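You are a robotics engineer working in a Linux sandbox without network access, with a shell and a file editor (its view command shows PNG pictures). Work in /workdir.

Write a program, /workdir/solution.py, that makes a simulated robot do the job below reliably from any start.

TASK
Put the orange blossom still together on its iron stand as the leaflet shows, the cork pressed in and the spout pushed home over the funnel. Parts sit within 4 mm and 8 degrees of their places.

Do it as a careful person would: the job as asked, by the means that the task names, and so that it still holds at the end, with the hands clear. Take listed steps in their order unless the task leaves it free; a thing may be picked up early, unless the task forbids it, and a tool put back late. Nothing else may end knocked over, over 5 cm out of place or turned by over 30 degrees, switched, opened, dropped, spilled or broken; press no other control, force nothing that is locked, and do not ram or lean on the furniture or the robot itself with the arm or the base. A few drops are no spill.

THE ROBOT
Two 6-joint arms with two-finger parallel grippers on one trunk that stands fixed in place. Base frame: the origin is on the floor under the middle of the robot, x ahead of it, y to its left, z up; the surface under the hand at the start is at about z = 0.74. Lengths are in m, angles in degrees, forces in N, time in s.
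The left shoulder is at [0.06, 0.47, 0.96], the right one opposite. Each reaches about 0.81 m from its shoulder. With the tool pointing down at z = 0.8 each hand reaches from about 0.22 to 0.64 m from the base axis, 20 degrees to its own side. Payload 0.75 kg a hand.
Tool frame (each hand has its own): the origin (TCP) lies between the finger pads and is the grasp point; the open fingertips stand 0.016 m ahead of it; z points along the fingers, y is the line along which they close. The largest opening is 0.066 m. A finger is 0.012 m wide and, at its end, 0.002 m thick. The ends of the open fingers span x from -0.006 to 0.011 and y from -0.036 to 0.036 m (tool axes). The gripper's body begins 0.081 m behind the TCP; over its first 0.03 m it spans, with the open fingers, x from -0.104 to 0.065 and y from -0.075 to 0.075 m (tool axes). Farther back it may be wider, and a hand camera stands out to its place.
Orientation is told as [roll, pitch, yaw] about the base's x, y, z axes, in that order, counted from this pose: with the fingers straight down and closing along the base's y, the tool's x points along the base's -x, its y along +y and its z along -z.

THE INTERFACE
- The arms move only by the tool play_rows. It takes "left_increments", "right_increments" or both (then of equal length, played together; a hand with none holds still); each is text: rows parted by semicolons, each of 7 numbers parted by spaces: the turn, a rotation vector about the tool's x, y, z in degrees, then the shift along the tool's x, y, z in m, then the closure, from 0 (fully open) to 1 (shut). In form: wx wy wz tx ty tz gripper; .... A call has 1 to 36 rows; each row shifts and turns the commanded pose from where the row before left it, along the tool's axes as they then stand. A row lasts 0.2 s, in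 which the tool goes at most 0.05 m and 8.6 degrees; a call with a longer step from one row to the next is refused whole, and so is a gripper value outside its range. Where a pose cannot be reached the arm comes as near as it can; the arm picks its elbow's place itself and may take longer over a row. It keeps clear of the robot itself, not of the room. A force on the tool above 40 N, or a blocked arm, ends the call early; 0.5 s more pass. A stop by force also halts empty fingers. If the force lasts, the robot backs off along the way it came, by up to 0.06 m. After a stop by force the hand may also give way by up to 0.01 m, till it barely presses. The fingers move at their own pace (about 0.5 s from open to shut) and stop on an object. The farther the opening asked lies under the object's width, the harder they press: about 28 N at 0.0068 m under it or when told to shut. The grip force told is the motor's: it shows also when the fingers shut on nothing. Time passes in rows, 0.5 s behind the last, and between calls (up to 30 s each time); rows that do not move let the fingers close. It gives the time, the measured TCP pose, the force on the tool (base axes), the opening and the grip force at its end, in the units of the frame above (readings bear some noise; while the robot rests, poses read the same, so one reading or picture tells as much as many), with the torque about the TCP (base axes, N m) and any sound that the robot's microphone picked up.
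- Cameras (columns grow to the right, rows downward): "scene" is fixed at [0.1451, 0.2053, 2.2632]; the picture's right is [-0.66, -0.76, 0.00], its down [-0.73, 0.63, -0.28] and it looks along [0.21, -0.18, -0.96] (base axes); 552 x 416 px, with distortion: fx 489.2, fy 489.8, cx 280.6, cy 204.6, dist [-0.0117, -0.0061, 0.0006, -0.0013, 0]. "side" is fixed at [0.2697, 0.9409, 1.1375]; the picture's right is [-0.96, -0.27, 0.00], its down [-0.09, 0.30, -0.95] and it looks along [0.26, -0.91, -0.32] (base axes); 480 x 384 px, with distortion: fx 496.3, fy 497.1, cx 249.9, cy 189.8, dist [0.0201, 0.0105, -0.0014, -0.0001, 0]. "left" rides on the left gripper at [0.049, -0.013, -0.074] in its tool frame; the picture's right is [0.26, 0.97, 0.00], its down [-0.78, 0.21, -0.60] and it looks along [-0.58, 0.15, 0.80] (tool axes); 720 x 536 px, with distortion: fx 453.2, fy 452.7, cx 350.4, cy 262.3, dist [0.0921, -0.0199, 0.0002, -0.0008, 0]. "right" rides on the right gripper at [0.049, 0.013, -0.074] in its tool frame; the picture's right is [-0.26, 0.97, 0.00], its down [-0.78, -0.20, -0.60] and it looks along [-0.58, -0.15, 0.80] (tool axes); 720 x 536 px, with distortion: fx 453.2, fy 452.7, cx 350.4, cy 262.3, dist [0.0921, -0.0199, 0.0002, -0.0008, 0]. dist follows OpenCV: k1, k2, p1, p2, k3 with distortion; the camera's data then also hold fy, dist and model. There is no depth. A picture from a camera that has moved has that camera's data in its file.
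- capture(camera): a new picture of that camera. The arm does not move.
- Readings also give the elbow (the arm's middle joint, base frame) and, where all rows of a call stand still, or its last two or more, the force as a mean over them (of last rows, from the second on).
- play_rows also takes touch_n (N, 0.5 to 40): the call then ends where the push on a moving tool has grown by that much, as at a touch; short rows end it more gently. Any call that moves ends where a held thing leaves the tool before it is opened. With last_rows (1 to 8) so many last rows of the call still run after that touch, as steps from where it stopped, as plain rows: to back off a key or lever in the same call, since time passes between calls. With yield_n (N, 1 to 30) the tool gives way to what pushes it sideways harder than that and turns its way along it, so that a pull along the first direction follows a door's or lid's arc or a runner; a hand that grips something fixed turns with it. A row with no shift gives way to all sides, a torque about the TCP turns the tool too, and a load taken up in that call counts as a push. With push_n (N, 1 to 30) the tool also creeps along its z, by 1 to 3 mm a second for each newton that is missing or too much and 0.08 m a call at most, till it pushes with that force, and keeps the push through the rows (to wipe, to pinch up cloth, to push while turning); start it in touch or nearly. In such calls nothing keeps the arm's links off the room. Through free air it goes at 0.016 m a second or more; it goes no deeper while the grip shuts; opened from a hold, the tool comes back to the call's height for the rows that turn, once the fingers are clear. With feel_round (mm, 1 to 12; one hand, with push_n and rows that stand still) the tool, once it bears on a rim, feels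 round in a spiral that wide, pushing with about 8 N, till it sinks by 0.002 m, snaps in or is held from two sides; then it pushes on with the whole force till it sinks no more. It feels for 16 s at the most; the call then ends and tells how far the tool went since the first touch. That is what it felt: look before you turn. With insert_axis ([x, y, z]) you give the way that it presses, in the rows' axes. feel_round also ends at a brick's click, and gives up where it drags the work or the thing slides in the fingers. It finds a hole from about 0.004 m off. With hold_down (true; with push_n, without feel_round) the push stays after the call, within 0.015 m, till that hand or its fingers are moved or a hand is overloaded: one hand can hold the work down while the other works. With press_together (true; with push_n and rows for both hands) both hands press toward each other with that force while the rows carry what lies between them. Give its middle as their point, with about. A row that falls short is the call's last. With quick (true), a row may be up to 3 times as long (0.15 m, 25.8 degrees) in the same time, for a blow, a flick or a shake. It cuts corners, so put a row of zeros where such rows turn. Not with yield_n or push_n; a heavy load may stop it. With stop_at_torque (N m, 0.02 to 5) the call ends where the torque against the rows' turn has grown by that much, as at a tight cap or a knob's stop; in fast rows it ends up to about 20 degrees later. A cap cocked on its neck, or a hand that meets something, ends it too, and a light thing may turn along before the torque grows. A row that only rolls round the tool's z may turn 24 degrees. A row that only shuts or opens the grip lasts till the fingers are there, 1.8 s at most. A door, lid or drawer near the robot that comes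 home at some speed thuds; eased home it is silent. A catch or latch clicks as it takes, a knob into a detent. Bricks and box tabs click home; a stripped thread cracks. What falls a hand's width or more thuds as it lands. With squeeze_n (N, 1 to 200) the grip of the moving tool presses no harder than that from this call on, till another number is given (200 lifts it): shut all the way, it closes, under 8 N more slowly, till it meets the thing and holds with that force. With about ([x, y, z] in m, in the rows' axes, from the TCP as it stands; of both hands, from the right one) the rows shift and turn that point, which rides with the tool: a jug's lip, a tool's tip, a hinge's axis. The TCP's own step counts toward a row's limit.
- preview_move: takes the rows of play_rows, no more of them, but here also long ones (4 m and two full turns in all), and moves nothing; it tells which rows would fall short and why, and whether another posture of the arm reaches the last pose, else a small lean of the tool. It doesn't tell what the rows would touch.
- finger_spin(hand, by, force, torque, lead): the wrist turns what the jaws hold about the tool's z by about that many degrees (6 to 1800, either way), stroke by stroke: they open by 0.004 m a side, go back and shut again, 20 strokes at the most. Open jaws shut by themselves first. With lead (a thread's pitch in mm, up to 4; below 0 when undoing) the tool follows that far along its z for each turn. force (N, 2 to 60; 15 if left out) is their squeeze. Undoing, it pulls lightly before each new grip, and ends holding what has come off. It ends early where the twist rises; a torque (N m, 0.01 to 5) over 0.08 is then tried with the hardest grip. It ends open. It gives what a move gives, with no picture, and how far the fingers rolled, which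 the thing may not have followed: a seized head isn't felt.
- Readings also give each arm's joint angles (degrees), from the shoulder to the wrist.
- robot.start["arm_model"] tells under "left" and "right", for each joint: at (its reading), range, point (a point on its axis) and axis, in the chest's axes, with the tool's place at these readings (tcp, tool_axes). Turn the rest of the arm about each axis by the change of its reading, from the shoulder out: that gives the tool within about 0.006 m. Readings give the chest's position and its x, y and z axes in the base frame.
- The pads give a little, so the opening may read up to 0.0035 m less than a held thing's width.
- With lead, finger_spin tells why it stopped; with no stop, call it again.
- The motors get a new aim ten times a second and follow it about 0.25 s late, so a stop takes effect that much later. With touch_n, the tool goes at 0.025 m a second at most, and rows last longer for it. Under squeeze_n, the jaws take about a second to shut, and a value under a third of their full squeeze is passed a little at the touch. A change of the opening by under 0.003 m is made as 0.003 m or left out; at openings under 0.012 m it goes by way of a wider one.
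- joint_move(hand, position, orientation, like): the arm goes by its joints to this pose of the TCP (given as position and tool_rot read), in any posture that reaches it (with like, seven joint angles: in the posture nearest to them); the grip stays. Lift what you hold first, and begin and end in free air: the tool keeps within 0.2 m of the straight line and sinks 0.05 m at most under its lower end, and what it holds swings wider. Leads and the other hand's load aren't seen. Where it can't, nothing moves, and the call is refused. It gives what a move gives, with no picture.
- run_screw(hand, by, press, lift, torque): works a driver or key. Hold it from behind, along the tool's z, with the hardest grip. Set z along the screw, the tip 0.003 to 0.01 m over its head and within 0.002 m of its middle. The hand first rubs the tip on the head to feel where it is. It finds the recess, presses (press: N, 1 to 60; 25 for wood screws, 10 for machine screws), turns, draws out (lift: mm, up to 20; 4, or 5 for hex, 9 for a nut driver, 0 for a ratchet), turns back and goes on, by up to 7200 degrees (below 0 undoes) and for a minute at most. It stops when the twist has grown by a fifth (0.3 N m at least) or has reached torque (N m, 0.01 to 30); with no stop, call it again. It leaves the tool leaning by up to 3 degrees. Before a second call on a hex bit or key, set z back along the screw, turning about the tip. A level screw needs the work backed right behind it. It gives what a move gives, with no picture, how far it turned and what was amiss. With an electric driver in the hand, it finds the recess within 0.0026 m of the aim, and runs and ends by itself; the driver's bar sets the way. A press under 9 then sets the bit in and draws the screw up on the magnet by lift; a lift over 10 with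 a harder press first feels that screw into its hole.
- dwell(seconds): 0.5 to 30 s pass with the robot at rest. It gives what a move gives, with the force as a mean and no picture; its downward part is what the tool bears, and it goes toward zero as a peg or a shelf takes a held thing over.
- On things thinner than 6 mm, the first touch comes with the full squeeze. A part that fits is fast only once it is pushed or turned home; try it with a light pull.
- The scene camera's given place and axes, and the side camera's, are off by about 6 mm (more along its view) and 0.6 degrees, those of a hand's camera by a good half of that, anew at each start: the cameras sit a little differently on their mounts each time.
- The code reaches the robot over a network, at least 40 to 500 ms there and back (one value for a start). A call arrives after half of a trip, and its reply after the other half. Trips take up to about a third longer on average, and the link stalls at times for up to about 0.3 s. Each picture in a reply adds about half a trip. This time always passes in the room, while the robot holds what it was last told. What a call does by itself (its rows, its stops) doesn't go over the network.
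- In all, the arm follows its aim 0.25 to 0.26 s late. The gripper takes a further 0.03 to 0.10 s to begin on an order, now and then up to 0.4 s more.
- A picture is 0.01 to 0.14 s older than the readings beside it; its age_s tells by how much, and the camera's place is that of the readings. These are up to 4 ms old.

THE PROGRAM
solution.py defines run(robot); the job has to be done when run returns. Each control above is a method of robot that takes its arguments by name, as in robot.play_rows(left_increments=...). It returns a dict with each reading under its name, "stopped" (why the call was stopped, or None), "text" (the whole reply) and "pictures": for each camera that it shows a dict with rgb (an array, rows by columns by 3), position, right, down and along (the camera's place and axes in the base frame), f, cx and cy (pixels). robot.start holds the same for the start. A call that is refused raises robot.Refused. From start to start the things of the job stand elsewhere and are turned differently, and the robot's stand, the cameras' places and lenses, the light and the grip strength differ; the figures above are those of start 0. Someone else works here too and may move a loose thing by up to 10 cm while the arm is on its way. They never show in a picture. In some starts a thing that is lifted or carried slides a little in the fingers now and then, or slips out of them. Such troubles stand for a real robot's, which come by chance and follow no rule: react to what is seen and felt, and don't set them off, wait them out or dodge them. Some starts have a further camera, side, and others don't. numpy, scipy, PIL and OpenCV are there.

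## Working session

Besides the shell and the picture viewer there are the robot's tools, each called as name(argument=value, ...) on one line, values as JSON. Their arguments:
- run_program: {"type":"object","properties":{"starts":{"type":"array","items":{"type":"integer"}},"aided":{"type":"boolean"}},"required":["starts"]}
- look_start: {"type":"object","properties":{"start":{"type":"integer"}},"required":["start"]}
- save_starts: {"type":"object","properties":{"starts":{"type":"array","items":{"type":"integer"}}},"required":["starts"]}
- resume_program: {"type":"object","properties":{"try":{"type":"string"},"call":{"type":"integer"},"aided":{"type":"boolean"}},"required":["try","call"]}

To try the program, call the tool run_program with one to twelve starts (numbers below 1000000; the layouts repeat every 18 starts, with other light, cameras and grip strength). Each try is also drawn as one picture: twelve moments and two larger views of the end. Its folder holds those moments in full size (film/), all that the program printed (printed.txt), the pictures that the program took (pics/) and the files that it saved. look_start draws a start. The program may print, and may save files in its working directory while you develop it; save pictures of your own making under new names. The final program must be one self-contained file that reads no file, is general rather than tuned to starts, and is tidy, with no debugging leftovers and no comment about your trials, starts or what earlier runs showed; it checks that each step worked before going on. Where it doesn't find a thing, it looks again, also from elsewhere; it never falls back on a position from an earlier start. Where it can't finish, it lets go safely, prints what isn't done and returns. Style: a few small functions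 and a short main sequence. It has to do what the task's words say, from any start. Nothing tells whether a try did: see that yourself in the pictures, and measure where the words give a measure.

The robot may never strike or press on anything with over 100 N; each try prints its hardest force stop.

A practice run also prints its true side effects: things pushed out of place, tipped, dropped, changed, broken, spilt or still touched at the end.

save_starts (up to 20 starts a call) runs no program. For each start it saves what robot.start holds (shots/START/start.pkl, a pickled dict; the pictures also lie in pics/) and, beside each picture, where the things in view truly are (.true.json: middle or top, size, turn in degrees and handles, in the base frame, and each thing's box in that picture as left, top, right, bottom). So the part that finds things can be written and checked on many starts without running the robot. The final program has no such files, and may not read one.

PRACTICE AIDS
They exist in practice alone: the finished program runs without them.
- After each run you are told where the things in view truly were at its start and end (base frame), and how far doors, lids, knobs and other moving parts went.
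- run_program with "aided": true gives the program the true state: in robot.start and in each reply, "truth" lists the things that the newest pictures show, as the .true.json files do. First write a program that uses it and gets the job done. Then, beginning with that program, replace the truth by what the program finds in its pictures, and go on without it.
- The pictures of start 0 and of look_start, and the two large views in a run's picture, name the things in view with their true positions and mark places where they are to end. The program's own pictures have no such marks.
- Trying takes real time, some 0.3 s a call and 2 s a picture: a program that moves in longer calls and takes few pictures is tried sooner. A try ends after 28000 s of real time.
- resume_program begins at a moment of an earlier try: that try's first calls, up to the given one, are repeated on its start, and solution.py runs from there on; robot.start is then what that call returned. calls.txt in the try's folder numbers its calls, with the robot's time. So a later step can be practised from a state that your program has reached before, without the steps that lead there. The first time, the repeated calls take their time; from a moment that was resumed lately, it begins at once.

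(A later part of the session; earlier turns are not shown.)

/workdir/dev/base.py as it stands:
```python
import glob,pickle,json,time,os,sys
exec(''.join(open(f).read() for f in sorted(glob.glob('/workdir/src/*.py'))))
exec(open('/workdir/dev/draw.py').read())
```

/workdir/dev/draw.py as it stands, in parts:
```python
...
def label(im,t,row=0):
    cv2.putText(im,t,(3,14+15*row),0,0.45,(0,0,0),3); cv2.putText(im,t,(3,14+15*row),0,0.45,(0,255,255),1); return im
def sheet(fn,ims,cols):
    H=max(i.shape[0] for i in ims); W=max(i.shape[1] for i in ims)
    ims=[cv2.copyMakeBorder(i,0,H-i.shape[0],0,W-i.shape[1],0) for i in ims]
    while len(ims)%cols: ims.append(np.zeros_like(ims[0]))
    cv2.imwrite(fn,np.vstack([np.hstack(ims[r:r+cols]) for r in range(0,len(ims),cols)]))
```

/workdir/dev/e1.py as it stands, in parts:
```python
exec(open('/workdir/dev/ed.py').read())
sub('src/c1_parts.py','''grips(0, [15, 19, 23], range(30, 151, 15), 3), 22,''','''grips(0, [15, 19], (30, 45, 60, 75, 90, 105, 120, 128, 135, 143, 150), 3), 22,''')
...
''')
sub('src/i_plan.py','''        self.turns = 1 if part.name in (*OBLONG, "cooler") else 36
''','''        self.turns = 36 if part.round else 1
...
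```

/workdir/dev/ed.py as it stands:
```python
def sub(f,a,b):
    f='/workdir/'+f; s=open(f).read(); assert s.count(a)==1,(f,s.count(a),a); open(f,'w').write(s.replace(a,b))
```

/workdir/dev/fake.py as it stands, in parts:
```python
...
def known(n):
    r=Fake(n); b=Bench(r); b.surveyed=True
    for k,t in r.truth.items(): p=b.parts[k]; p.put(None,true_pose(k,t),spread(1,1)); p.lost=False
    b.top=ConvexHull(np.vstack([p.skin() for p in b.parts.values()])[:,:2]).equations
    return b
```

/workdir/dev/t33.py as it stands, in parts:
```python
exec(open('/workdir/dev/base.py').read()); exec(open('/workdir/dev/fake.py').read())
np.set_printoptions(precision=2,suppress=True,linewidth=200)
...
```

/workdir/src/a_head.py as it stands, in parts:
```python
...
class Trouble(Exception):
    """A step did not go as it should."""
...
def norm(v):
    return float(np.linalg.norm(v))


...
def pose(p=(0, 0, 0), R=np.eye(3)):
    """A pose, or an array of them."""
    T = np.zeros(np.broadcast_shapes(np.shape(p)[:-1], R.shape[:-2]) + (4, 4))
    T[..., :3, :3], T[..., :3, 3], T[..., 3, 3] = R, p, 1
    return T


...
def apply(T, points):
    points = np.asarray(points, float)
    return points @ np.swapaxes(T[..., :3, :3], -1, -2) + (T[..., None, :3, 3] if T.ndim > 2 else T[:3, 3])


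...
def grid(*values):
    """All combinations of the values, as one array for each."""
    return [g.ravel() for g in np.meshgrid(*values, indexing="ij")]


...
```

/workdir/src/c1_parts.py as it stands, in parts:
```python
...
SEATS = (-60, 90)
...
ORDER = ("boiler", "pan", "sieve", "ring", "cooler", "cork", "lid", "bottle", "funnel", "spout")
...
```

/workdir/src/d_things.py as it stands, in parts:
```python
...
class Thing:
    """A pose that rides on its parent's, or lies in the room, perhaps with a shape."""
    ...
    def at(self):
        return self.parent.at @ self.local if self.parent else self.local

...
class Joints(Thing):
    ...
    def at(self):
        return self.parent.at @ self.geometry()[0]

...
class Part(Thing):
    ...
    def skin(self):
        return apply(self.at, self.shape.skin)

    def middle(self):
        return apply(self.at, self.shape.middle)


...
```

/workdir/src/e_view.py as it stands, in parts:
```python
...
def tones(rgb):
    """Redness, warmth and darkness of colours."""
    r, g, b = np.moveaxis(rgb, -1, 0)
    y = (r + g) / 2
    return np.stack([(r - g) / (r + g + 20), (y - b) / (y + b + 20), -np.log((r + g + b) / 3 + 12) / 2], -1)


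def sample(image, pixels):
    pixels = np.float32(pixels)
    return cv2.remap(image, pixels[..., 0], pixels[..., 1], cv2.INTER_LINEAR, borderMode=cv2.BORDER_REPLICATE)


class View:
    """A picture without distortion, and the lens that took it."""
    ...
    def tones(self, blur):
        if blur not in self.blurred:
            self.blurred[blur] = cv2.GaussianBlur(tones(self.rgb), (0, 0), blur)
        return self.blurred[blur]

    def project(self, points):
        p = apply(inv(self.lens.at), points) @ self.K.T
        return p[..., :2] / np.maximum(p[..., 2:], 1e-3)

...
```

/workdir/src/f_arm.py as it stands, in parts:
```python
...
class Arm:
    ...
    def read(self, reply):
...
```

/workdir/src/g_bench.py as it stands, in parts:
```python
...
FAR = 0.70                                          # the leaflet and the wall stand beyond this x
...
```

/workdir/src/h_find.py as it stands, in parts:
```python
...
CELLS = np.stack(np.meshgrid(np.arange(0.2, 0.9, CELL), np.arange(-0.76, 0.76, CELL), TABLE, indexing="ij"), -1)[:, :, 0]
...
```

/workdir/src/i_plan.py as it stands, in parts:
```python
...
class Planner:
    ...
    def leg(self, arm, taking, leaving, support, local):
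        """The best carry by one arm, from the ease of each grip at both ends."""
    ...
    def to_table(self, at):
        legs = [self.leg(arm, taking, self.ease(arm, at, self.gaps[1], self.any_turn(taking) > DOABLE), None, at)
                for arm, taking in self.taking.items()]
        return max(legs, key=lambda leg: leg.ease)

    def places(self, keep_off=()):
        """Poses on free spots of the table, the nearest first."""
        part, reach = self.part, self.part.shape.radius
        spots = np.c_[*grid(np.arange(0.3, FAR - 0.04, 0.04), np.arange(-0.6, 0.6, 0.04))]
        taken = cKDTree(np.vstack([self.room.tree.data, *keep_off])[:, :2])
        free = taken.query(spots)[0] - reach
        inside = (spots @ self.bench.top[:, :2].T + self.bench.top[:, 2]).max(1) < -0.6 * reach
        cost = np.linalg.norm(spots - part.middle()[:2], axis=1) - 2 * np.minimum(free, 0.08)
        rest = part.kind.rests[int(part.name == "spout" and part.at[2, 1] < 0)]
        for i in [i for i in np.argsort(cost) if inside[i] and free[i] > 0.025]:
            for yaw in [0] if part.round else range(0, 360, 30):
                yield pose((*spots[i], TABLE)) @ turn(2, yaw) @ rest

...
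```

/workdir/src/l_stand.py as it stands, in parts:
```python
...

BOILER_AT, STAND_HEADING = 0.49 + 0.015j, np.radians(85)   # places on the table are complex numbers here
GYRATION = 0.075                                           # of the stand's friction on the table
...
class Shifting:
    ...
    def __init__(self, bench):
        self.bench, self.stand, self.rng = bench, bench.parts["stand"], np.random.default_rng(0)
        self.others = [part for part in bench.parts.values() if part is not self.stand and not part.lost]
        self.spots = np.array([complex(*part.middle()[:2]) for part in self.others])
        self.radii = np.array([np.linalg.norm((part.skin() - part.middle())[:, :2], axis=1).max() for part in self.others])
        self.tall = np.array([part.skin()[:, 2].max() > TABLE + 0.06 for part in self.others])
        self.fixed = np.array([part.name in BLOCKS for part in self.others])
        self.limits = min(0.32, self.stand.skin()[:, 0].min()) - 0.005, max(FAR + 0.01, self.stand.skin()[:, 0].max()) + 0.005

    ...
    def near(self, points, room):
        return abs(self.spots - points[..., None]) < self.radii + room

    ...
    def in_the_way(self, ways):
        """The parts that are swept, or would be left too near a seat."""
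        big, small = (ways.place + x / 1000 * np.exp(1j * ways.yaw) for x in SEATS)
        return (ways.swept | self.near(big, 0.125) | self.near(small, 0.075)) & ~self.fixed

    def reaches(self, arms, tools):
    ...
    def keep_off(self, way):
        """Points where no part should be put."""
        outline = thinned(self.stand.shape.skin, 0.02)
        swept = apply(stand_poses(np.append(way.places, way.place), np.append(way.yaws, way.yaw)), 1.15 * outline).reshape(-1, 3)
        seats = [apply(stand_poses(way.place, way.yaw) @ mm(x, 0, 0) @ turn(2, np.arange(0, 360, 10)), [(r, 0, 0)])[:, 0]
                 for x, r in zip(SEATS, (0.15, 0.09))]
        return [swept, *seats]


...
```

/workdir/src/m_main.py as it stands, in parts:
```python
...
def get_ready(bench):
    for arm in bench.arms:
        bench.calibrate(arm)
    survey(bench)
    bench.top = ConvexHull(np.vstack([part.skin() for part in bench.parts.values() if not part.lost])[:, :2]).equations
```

View /workdir/v/m.png

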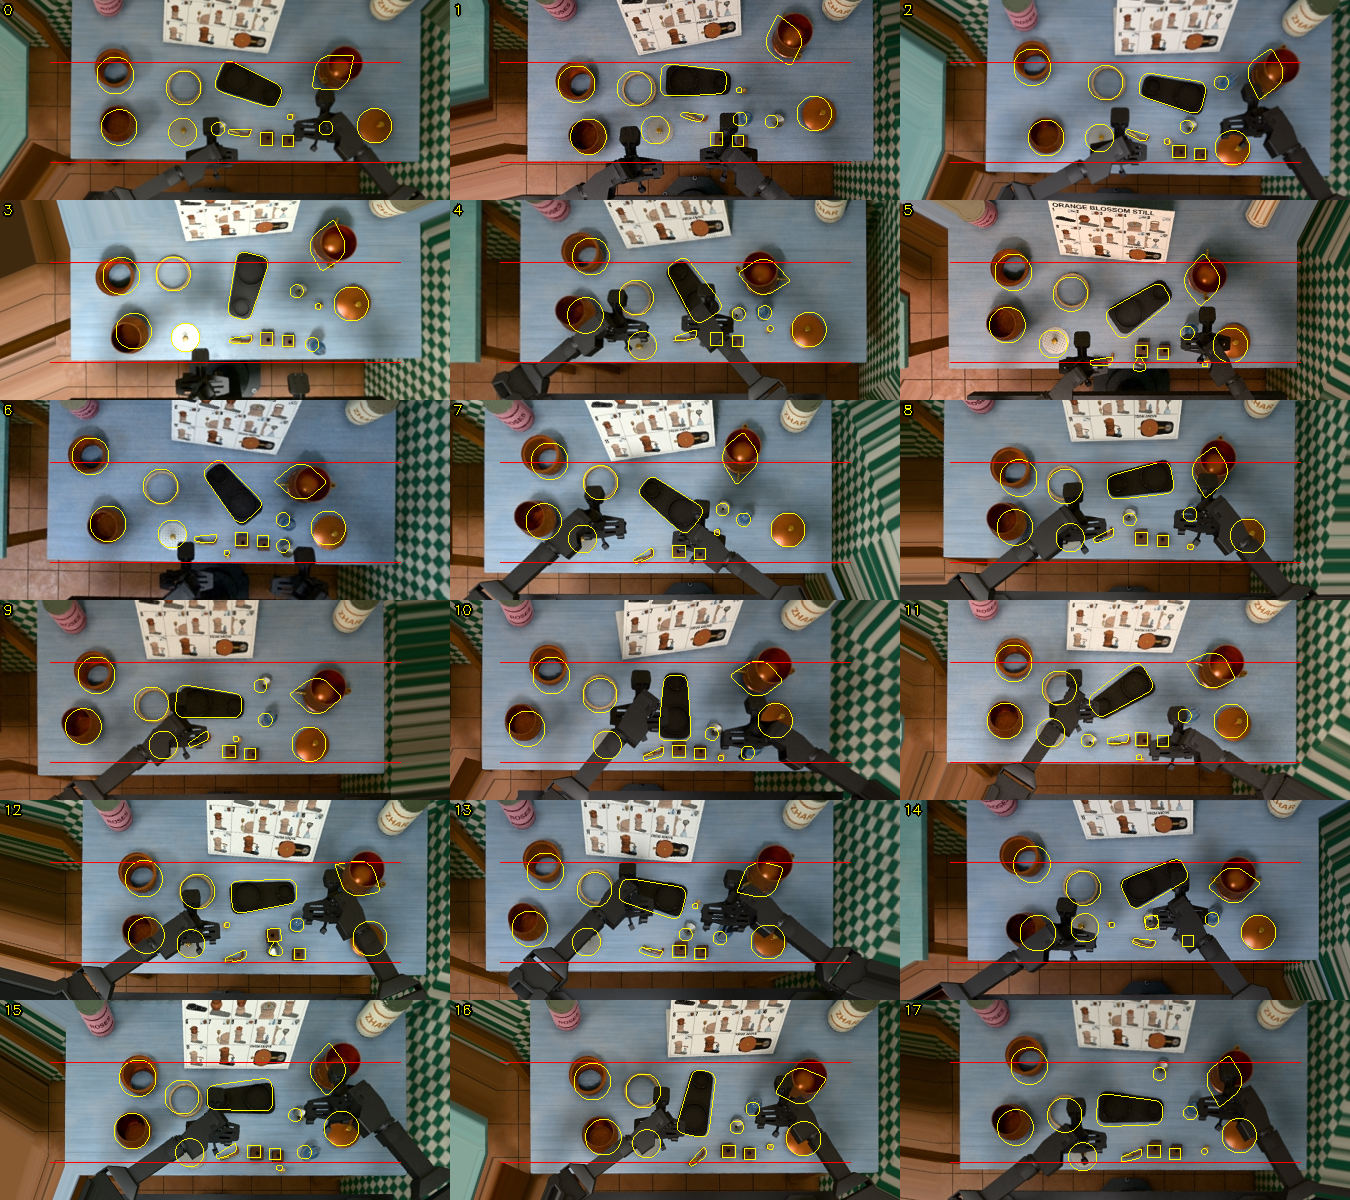

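```bash
cd /workdir && python3 - <<'E'
exec(open('/workdir/dev/ed.py').read())
sub('src/i_plan.py','''        part, reach = self.part, self.part.shape.radius
        spots = np.c_[*grid(np.arange(0.3, FAR - 0.04, 0.04), np.arange(-0.6, 0.6, 0.04))]
        taken = cKDTree(np.vstack([self.room.tree.data, *keep_off])[:, :2])
        free = taken.query(spots)[0] - reach
        inside = (spots @ self.bench.top[:, :2].T + self.bench.top[:, 2]).max(1) < -0.6 * reach
        cost = np.linalg.norm(spots - part.middle()[:2], axis=1) - 2 * np.minimum(free, 0.08)
        rest = part.kind.rests[int(part.name == "spout" and part.at[2, 1] < 0)]
        for i in [i for i in np.argsort(cost) if inside[i] and free[i] > 0.025]:
''','''        part, (low, high) = self.part, self.bench.top
        rest = part.kind.rests[int(part.name == "spout" and part.at[2, 1] < 0)]
        reach = np.linalg.norm(apply(rest, part.shape.skin)[:, :2], axis=1).max()
        spots = np.c_[*grid(np.arange(low[0] + 0.015 + 0.4 * reach, FAR - reach, 0.02), np.arange(low[1] - 0.02, high[1] + 0.02, 0.02))]
        free = cKDTree(np.vstack([self.room.tree.data, *keep_off])[:, :2]).query(spots)[0] - reach
        cost = np.linalg.norm(spots - part.middle()[:2], axis=1) - 4 * np.minimum(free, 0.05)
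        order = np.array([i for i in np.argsort(cost) if free[i] > 0.012], int)
        for i in order[np.sort(np.unique(spots[order] // 0.04, axis=0, return_index=True)[1])]:
''')
sub('src/m_main.py','''    bench.top = ConvexHull(np.vstack([part.skin() for part in bench.parts.values() if not part.lost])[:, :2]).equations
''','''    covered = np.vstack([part.skin() for part in bench.parts.values() if not part.lost])
    bench.top = covered.min(0), covered.max(0)
''')
sub('dev/fake.py','''    b.top=ConvexHull(np.vstack([p.skin() for p in b.parts.values()])[:,:2]).equations''','''    c=np.vstack([p.skin() for p in b.parts.values()]); b.top=c.min(0),c.max(0)''')
sub('src/l_stand.py','''        return (ways.swept | self.near(big, 0.125) | self.near(small, 0.075)) & ~self.fixed
''','''        crowding = (abs(self.spots - big[..., None]) < 0.15) | self.near(small, 0.06) & self.late
        return (ways.swept | crowding) & ~self.fixed
''')
sub('src/l_stand.py','''        self.fixed = np''','''        self.late = np.array([part.name in ORDER[-3:] for part in self.others])
        self.fixed = np''')
sub('src/l_stand.py','''zip(SEATS, (0.15, 0.09))]''','''zip(SEATS, (0.12, 0.06))]''')
sub('src/l_stand.py','''0.49 + 0.015j''','''0.49 + 0.005j''')
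sub('src/i_plan.py','''        return max(legs, key=lambda leg: leg.ease)

    def resting''','''        if not legs:
            raise Trouble(f"there is no room for the {self.part.name}")
        return max(legs, key=lambda leg: leg.ease)

    def resting''')
E
(OMP_NUM_THREADS=1 timeout 550 python3 dev/t33.py 0 2 4 6 8 10 12 14 16 > v/a.txt 2>&1 &) ; OMP_NUM_THREADS=1 timeout 550 python3 dev/t33.py 1 3 5 7 9 11 13 15 17 > v/b.txt 2>&1; sleep 20; cat v/a.txt v/b.txt
```

```text
0 4s  coolR0.9(0.58,-0.45) funnL1.0(0.51,0.29) sievL1.0(0.40,0.25) spouR1.0(0.54,-0.35) ringL1.0(0.63,0.27) [3 R-0.5 194mm -64d] [2 L0.5 181mm -62d] [1 L-1.6 92mm -35d] -> [0.49 0.01] 87
    22s boil L0.9/20|pan L1.0/20|siev L0.9/20|ring L1.0/20|cool R0.8/30|cork R0.5/128|lid R1.0/40|bott R0.7/10 L1.0/30|funn L1.0/10|spou R0.0/90
2 3s  sievL1.0(0.33,0.15) spouR1.0(0.28,-0.12) ringL0.8(0.51,0.45) [2 R0.4 209mm 34d] [1 R0.6 102mm -26d] -> [0.49 0.01] 84
    68s boil L0.9/20|pan L1.0/20|siev L0.8/25|ring L1.0/20|cool R0.5/20 R0.8/30|cork R0.4/128|lid R1.0/40|bott R0.6/10 L0.9/60|funn R0.7/10 L1.0/10|spou R0.5/0 L0.8/90
4 2s  sievL1.0(0.35,0.24) spouL1.0(0.30,0.11) ringL1.0(0.35,0.44) [3 R0.7 113mm -16d] [2 R0.5 83mm 11d] [1 L0.6 159mm 54d] -> [0.49 0.  ] 83
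    47s boil L0.9/20|pan L0.9/30|siev L0.8/25|ring L1.0/20|cool L-0.6/30|cork R0.7/128|lid R1.0/40|bott R0.7/10 L1.0/10|funn R0.7/10 L1.0/20|spou L1.0/90
Traceback (most recent call last):
  File "/workdir/dev/t33.py", line 13, in <module>
    leg=Planner(b,p).aside(s.keep_off(w)); p.put(None,leg.local,0); out+=' %s%s%.1f(%.2f,%.2f)'%(p.name[:4],leg.arm.name[0].upper(),leg.ease,*leg.local[:2,3])
  File "<string>", line 1278, in aside
Trouble: there is no room for the cooler
1 3s  bottR1.0(0.50,-0.26) sievR0.9(0.61,-0.38) spouR0.8(0.32,-0.35) ringL1.0(0.61,0.22) [3 R0.7 228mm -76d] [2 L-0.2 168mm -54d] [1 L0.5 110mm -42d] -> [0.49 0.02] 96
    30s boil L0.9/20|pan L1.0/20|siev R0.8/25|ring L1.0/20|cool R0.4/40|cork R0.6/128|lid R1.0/40|bott R0.7/10 L1.0/20|funn R0.7/10 L1.0/20|spou R0.4/30 L1.0/90
3 2s  sievL1.0(0.38,0.21) spouR1.0(0.44,-0.24) [2 R1.0 145mm -26d] [1 L-0.4 164mm -54d] -> [ 0.49 -0.  ] 85
    50s boil L0.9/20|pan L1.0/20|siev L0.8/25|ring L1.0/30|cool R0.4/40|cork R0.7/128|lid R1.0/40|bott R0.7/10 L1.0/20|funn R0.7/10 L1.0/30|spou R0.2/30 L0.7/90
5 3s  spouL1.0(0.26,0.17) ringL1.0(0.55,0.29) [4 R-1.6 96mm 22d] ringL1.0(0.55,0.33) [2 L0.5 188mm 64d] [1 L0.9 133mm 47d] -> [ 0.49 -0.  ] 79
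    35s boil L0.9/20|pan L1.0/20|siev L0.8/25|ring L1.0/20|cool R0.8/30|cork R0.5/128|lid R1.0/40|bott R0.7/20 L1.0/60|funn L1.0/20|spou L1.0/90
7 0s  [1 L0.8 83mm 29d] -> [0.49 0.  ] 83
    41s boil L0.9/20|pan L1.0/20|siev L0.8/25|ring L1.0/20|cool R0.5/30 R0.8/30|cork R0.6/128|lid R1.0/40|bott R0.7/10 L1.0/60|funn R0.6/10 L0.9/40|spou L1.0/90
9 3s  corkR1.0(0.38,-0.18) spouL1.0(0.36,0.39) [4 L0.8 167mm 56d] [4 L1.0 78mm 3d] bottR1.0(0.49,-0.22) [3 L0.6 169mm 56d] [2 R0.7 56mm 17d] [1 L0.5 163mm 51d] -> [ 0.5  -0.01] 91
    34s boil L0.9/20|pan L1.0/20|siev L0.8/25|ring L1.0/20|cool R0.8/30|cork R0.6/128|lid R1.0/40|bott R0.5/10 L0.8/50|funn R0.5/30 L0.8/60|spou L1.0/90
11 1s  spouR0.9(0.35,-0.31) [2 L-0.6 84mm -8d] [1 L0.8 65mm -24d] -> [0.5  0.02] 90
    63s boil L0.9/20|pan L1.0/20|siev L1.0/20|ring L1.0/20|cool R0.7/30|cork R0.4/128|lid R1.0/40|bott R0.7/10 L1.0/10|funn L1.0/10|spou R0.5/10 L0.9/90
13 1s  funnR1.0(0.50,-0.20) corkR1.0(0.61,-0.14) [1 L0.5 69mm 4d] -> [0.49 0.  ] 80
    19s boil L0.9/20|pan L1.0/20|siev L0.8/25|ring L1.0/20|cool R0.8/30|cork R0.6/128|lid R1.0/40|bott L0.6/70|funn R0.6/10 L0.9/40|spou L1.0/90
15 1s  ringL-0.6(0.59,-0.55) [1 R0.8 147mm -6d] -> [0.5  0.01] 86
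    52s boil L0.9/20|pan L1.0/20|siev L0.8/25|ring R1.0/20|cool R0.8/30|cork R0.8/128|lid R1.0/40|bott R0.6/10 L0.9/70|funn R0.7/40 L1.0/10|spou L0.6/90
17 2s  ringL1.0(0.39,0.30) [4 L0.6 129mm -42d] [3 L-1.6 106mm -35d] [2 L0.1 186mm -54d] [1 L-1.6 138mm -46d] -> [0.49 0.01] 88
    49s boil L0.9/20|pan L1.0/20|siev L0.8/25|ring L1.0/20|cool R0.5/20 R0.8/30|cork R0.8/128|lid R1.0/40|bott R0.5/20 L0.8/60|funn R0.5/40 L1.0/10|spou L1.0/90
```

```bash
cd /workdir && ls runs/012_start20 runs/012_start20/pics | head -30; cat > dev/t35.py <<'E'
exec(open('/workdir/dev/base.py').read()); exec(open('/workdir/dev/fake.py').read())
ims=[]
for n in range(18):
    b=known(n); p=b.robot.start['pictures']['scene']
    v=View(p,Thing(b.doubt,local=pose(p['position'],np.c_[p['right'],p['down'],p['along']])))
    px=v.project(CELLS); tone=sample(v.tones(1),px); low,high=b.top
    within=((CELLS>low)&(CELLS<high))[...,:2].all(-1)
    blue=within&(tone[...,1]<np.median(tone[within][:,1])); t=np.median(tone[blue],0)
    off=np.linalg.norm((tone-t)*(1,1,0.1),axis=-1)
    like=(off<0.05)
    im=sample(p['rgb'],px)[:,:,::-1].copy(); im[like]=im[like]//2+np.uint8((0,127,0))
    ims.append(label(im[::-1,::-1].copy(),str(n)))
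sheet('v/m.png',ims,3)
E
OMP_NUM_THREADS=1 python3 dev/t35.py
```

```text
runs/012_start20:
calls.txt
film
film.png
log.pkl
pics
printed.txt
solution.py

runs/012_start20/pics:
000_left.json
000_left.png
000_right.json
000_right.png
000_scene.json
000_scene.png
000_side.json
000_side.png
001_left.json
001_left.png
002_right.json
002_right.png
007_left.json
007_left.png
010_left.json
010_left.png
012_left.json
012_left.png
016_right.json
016_right.png
```

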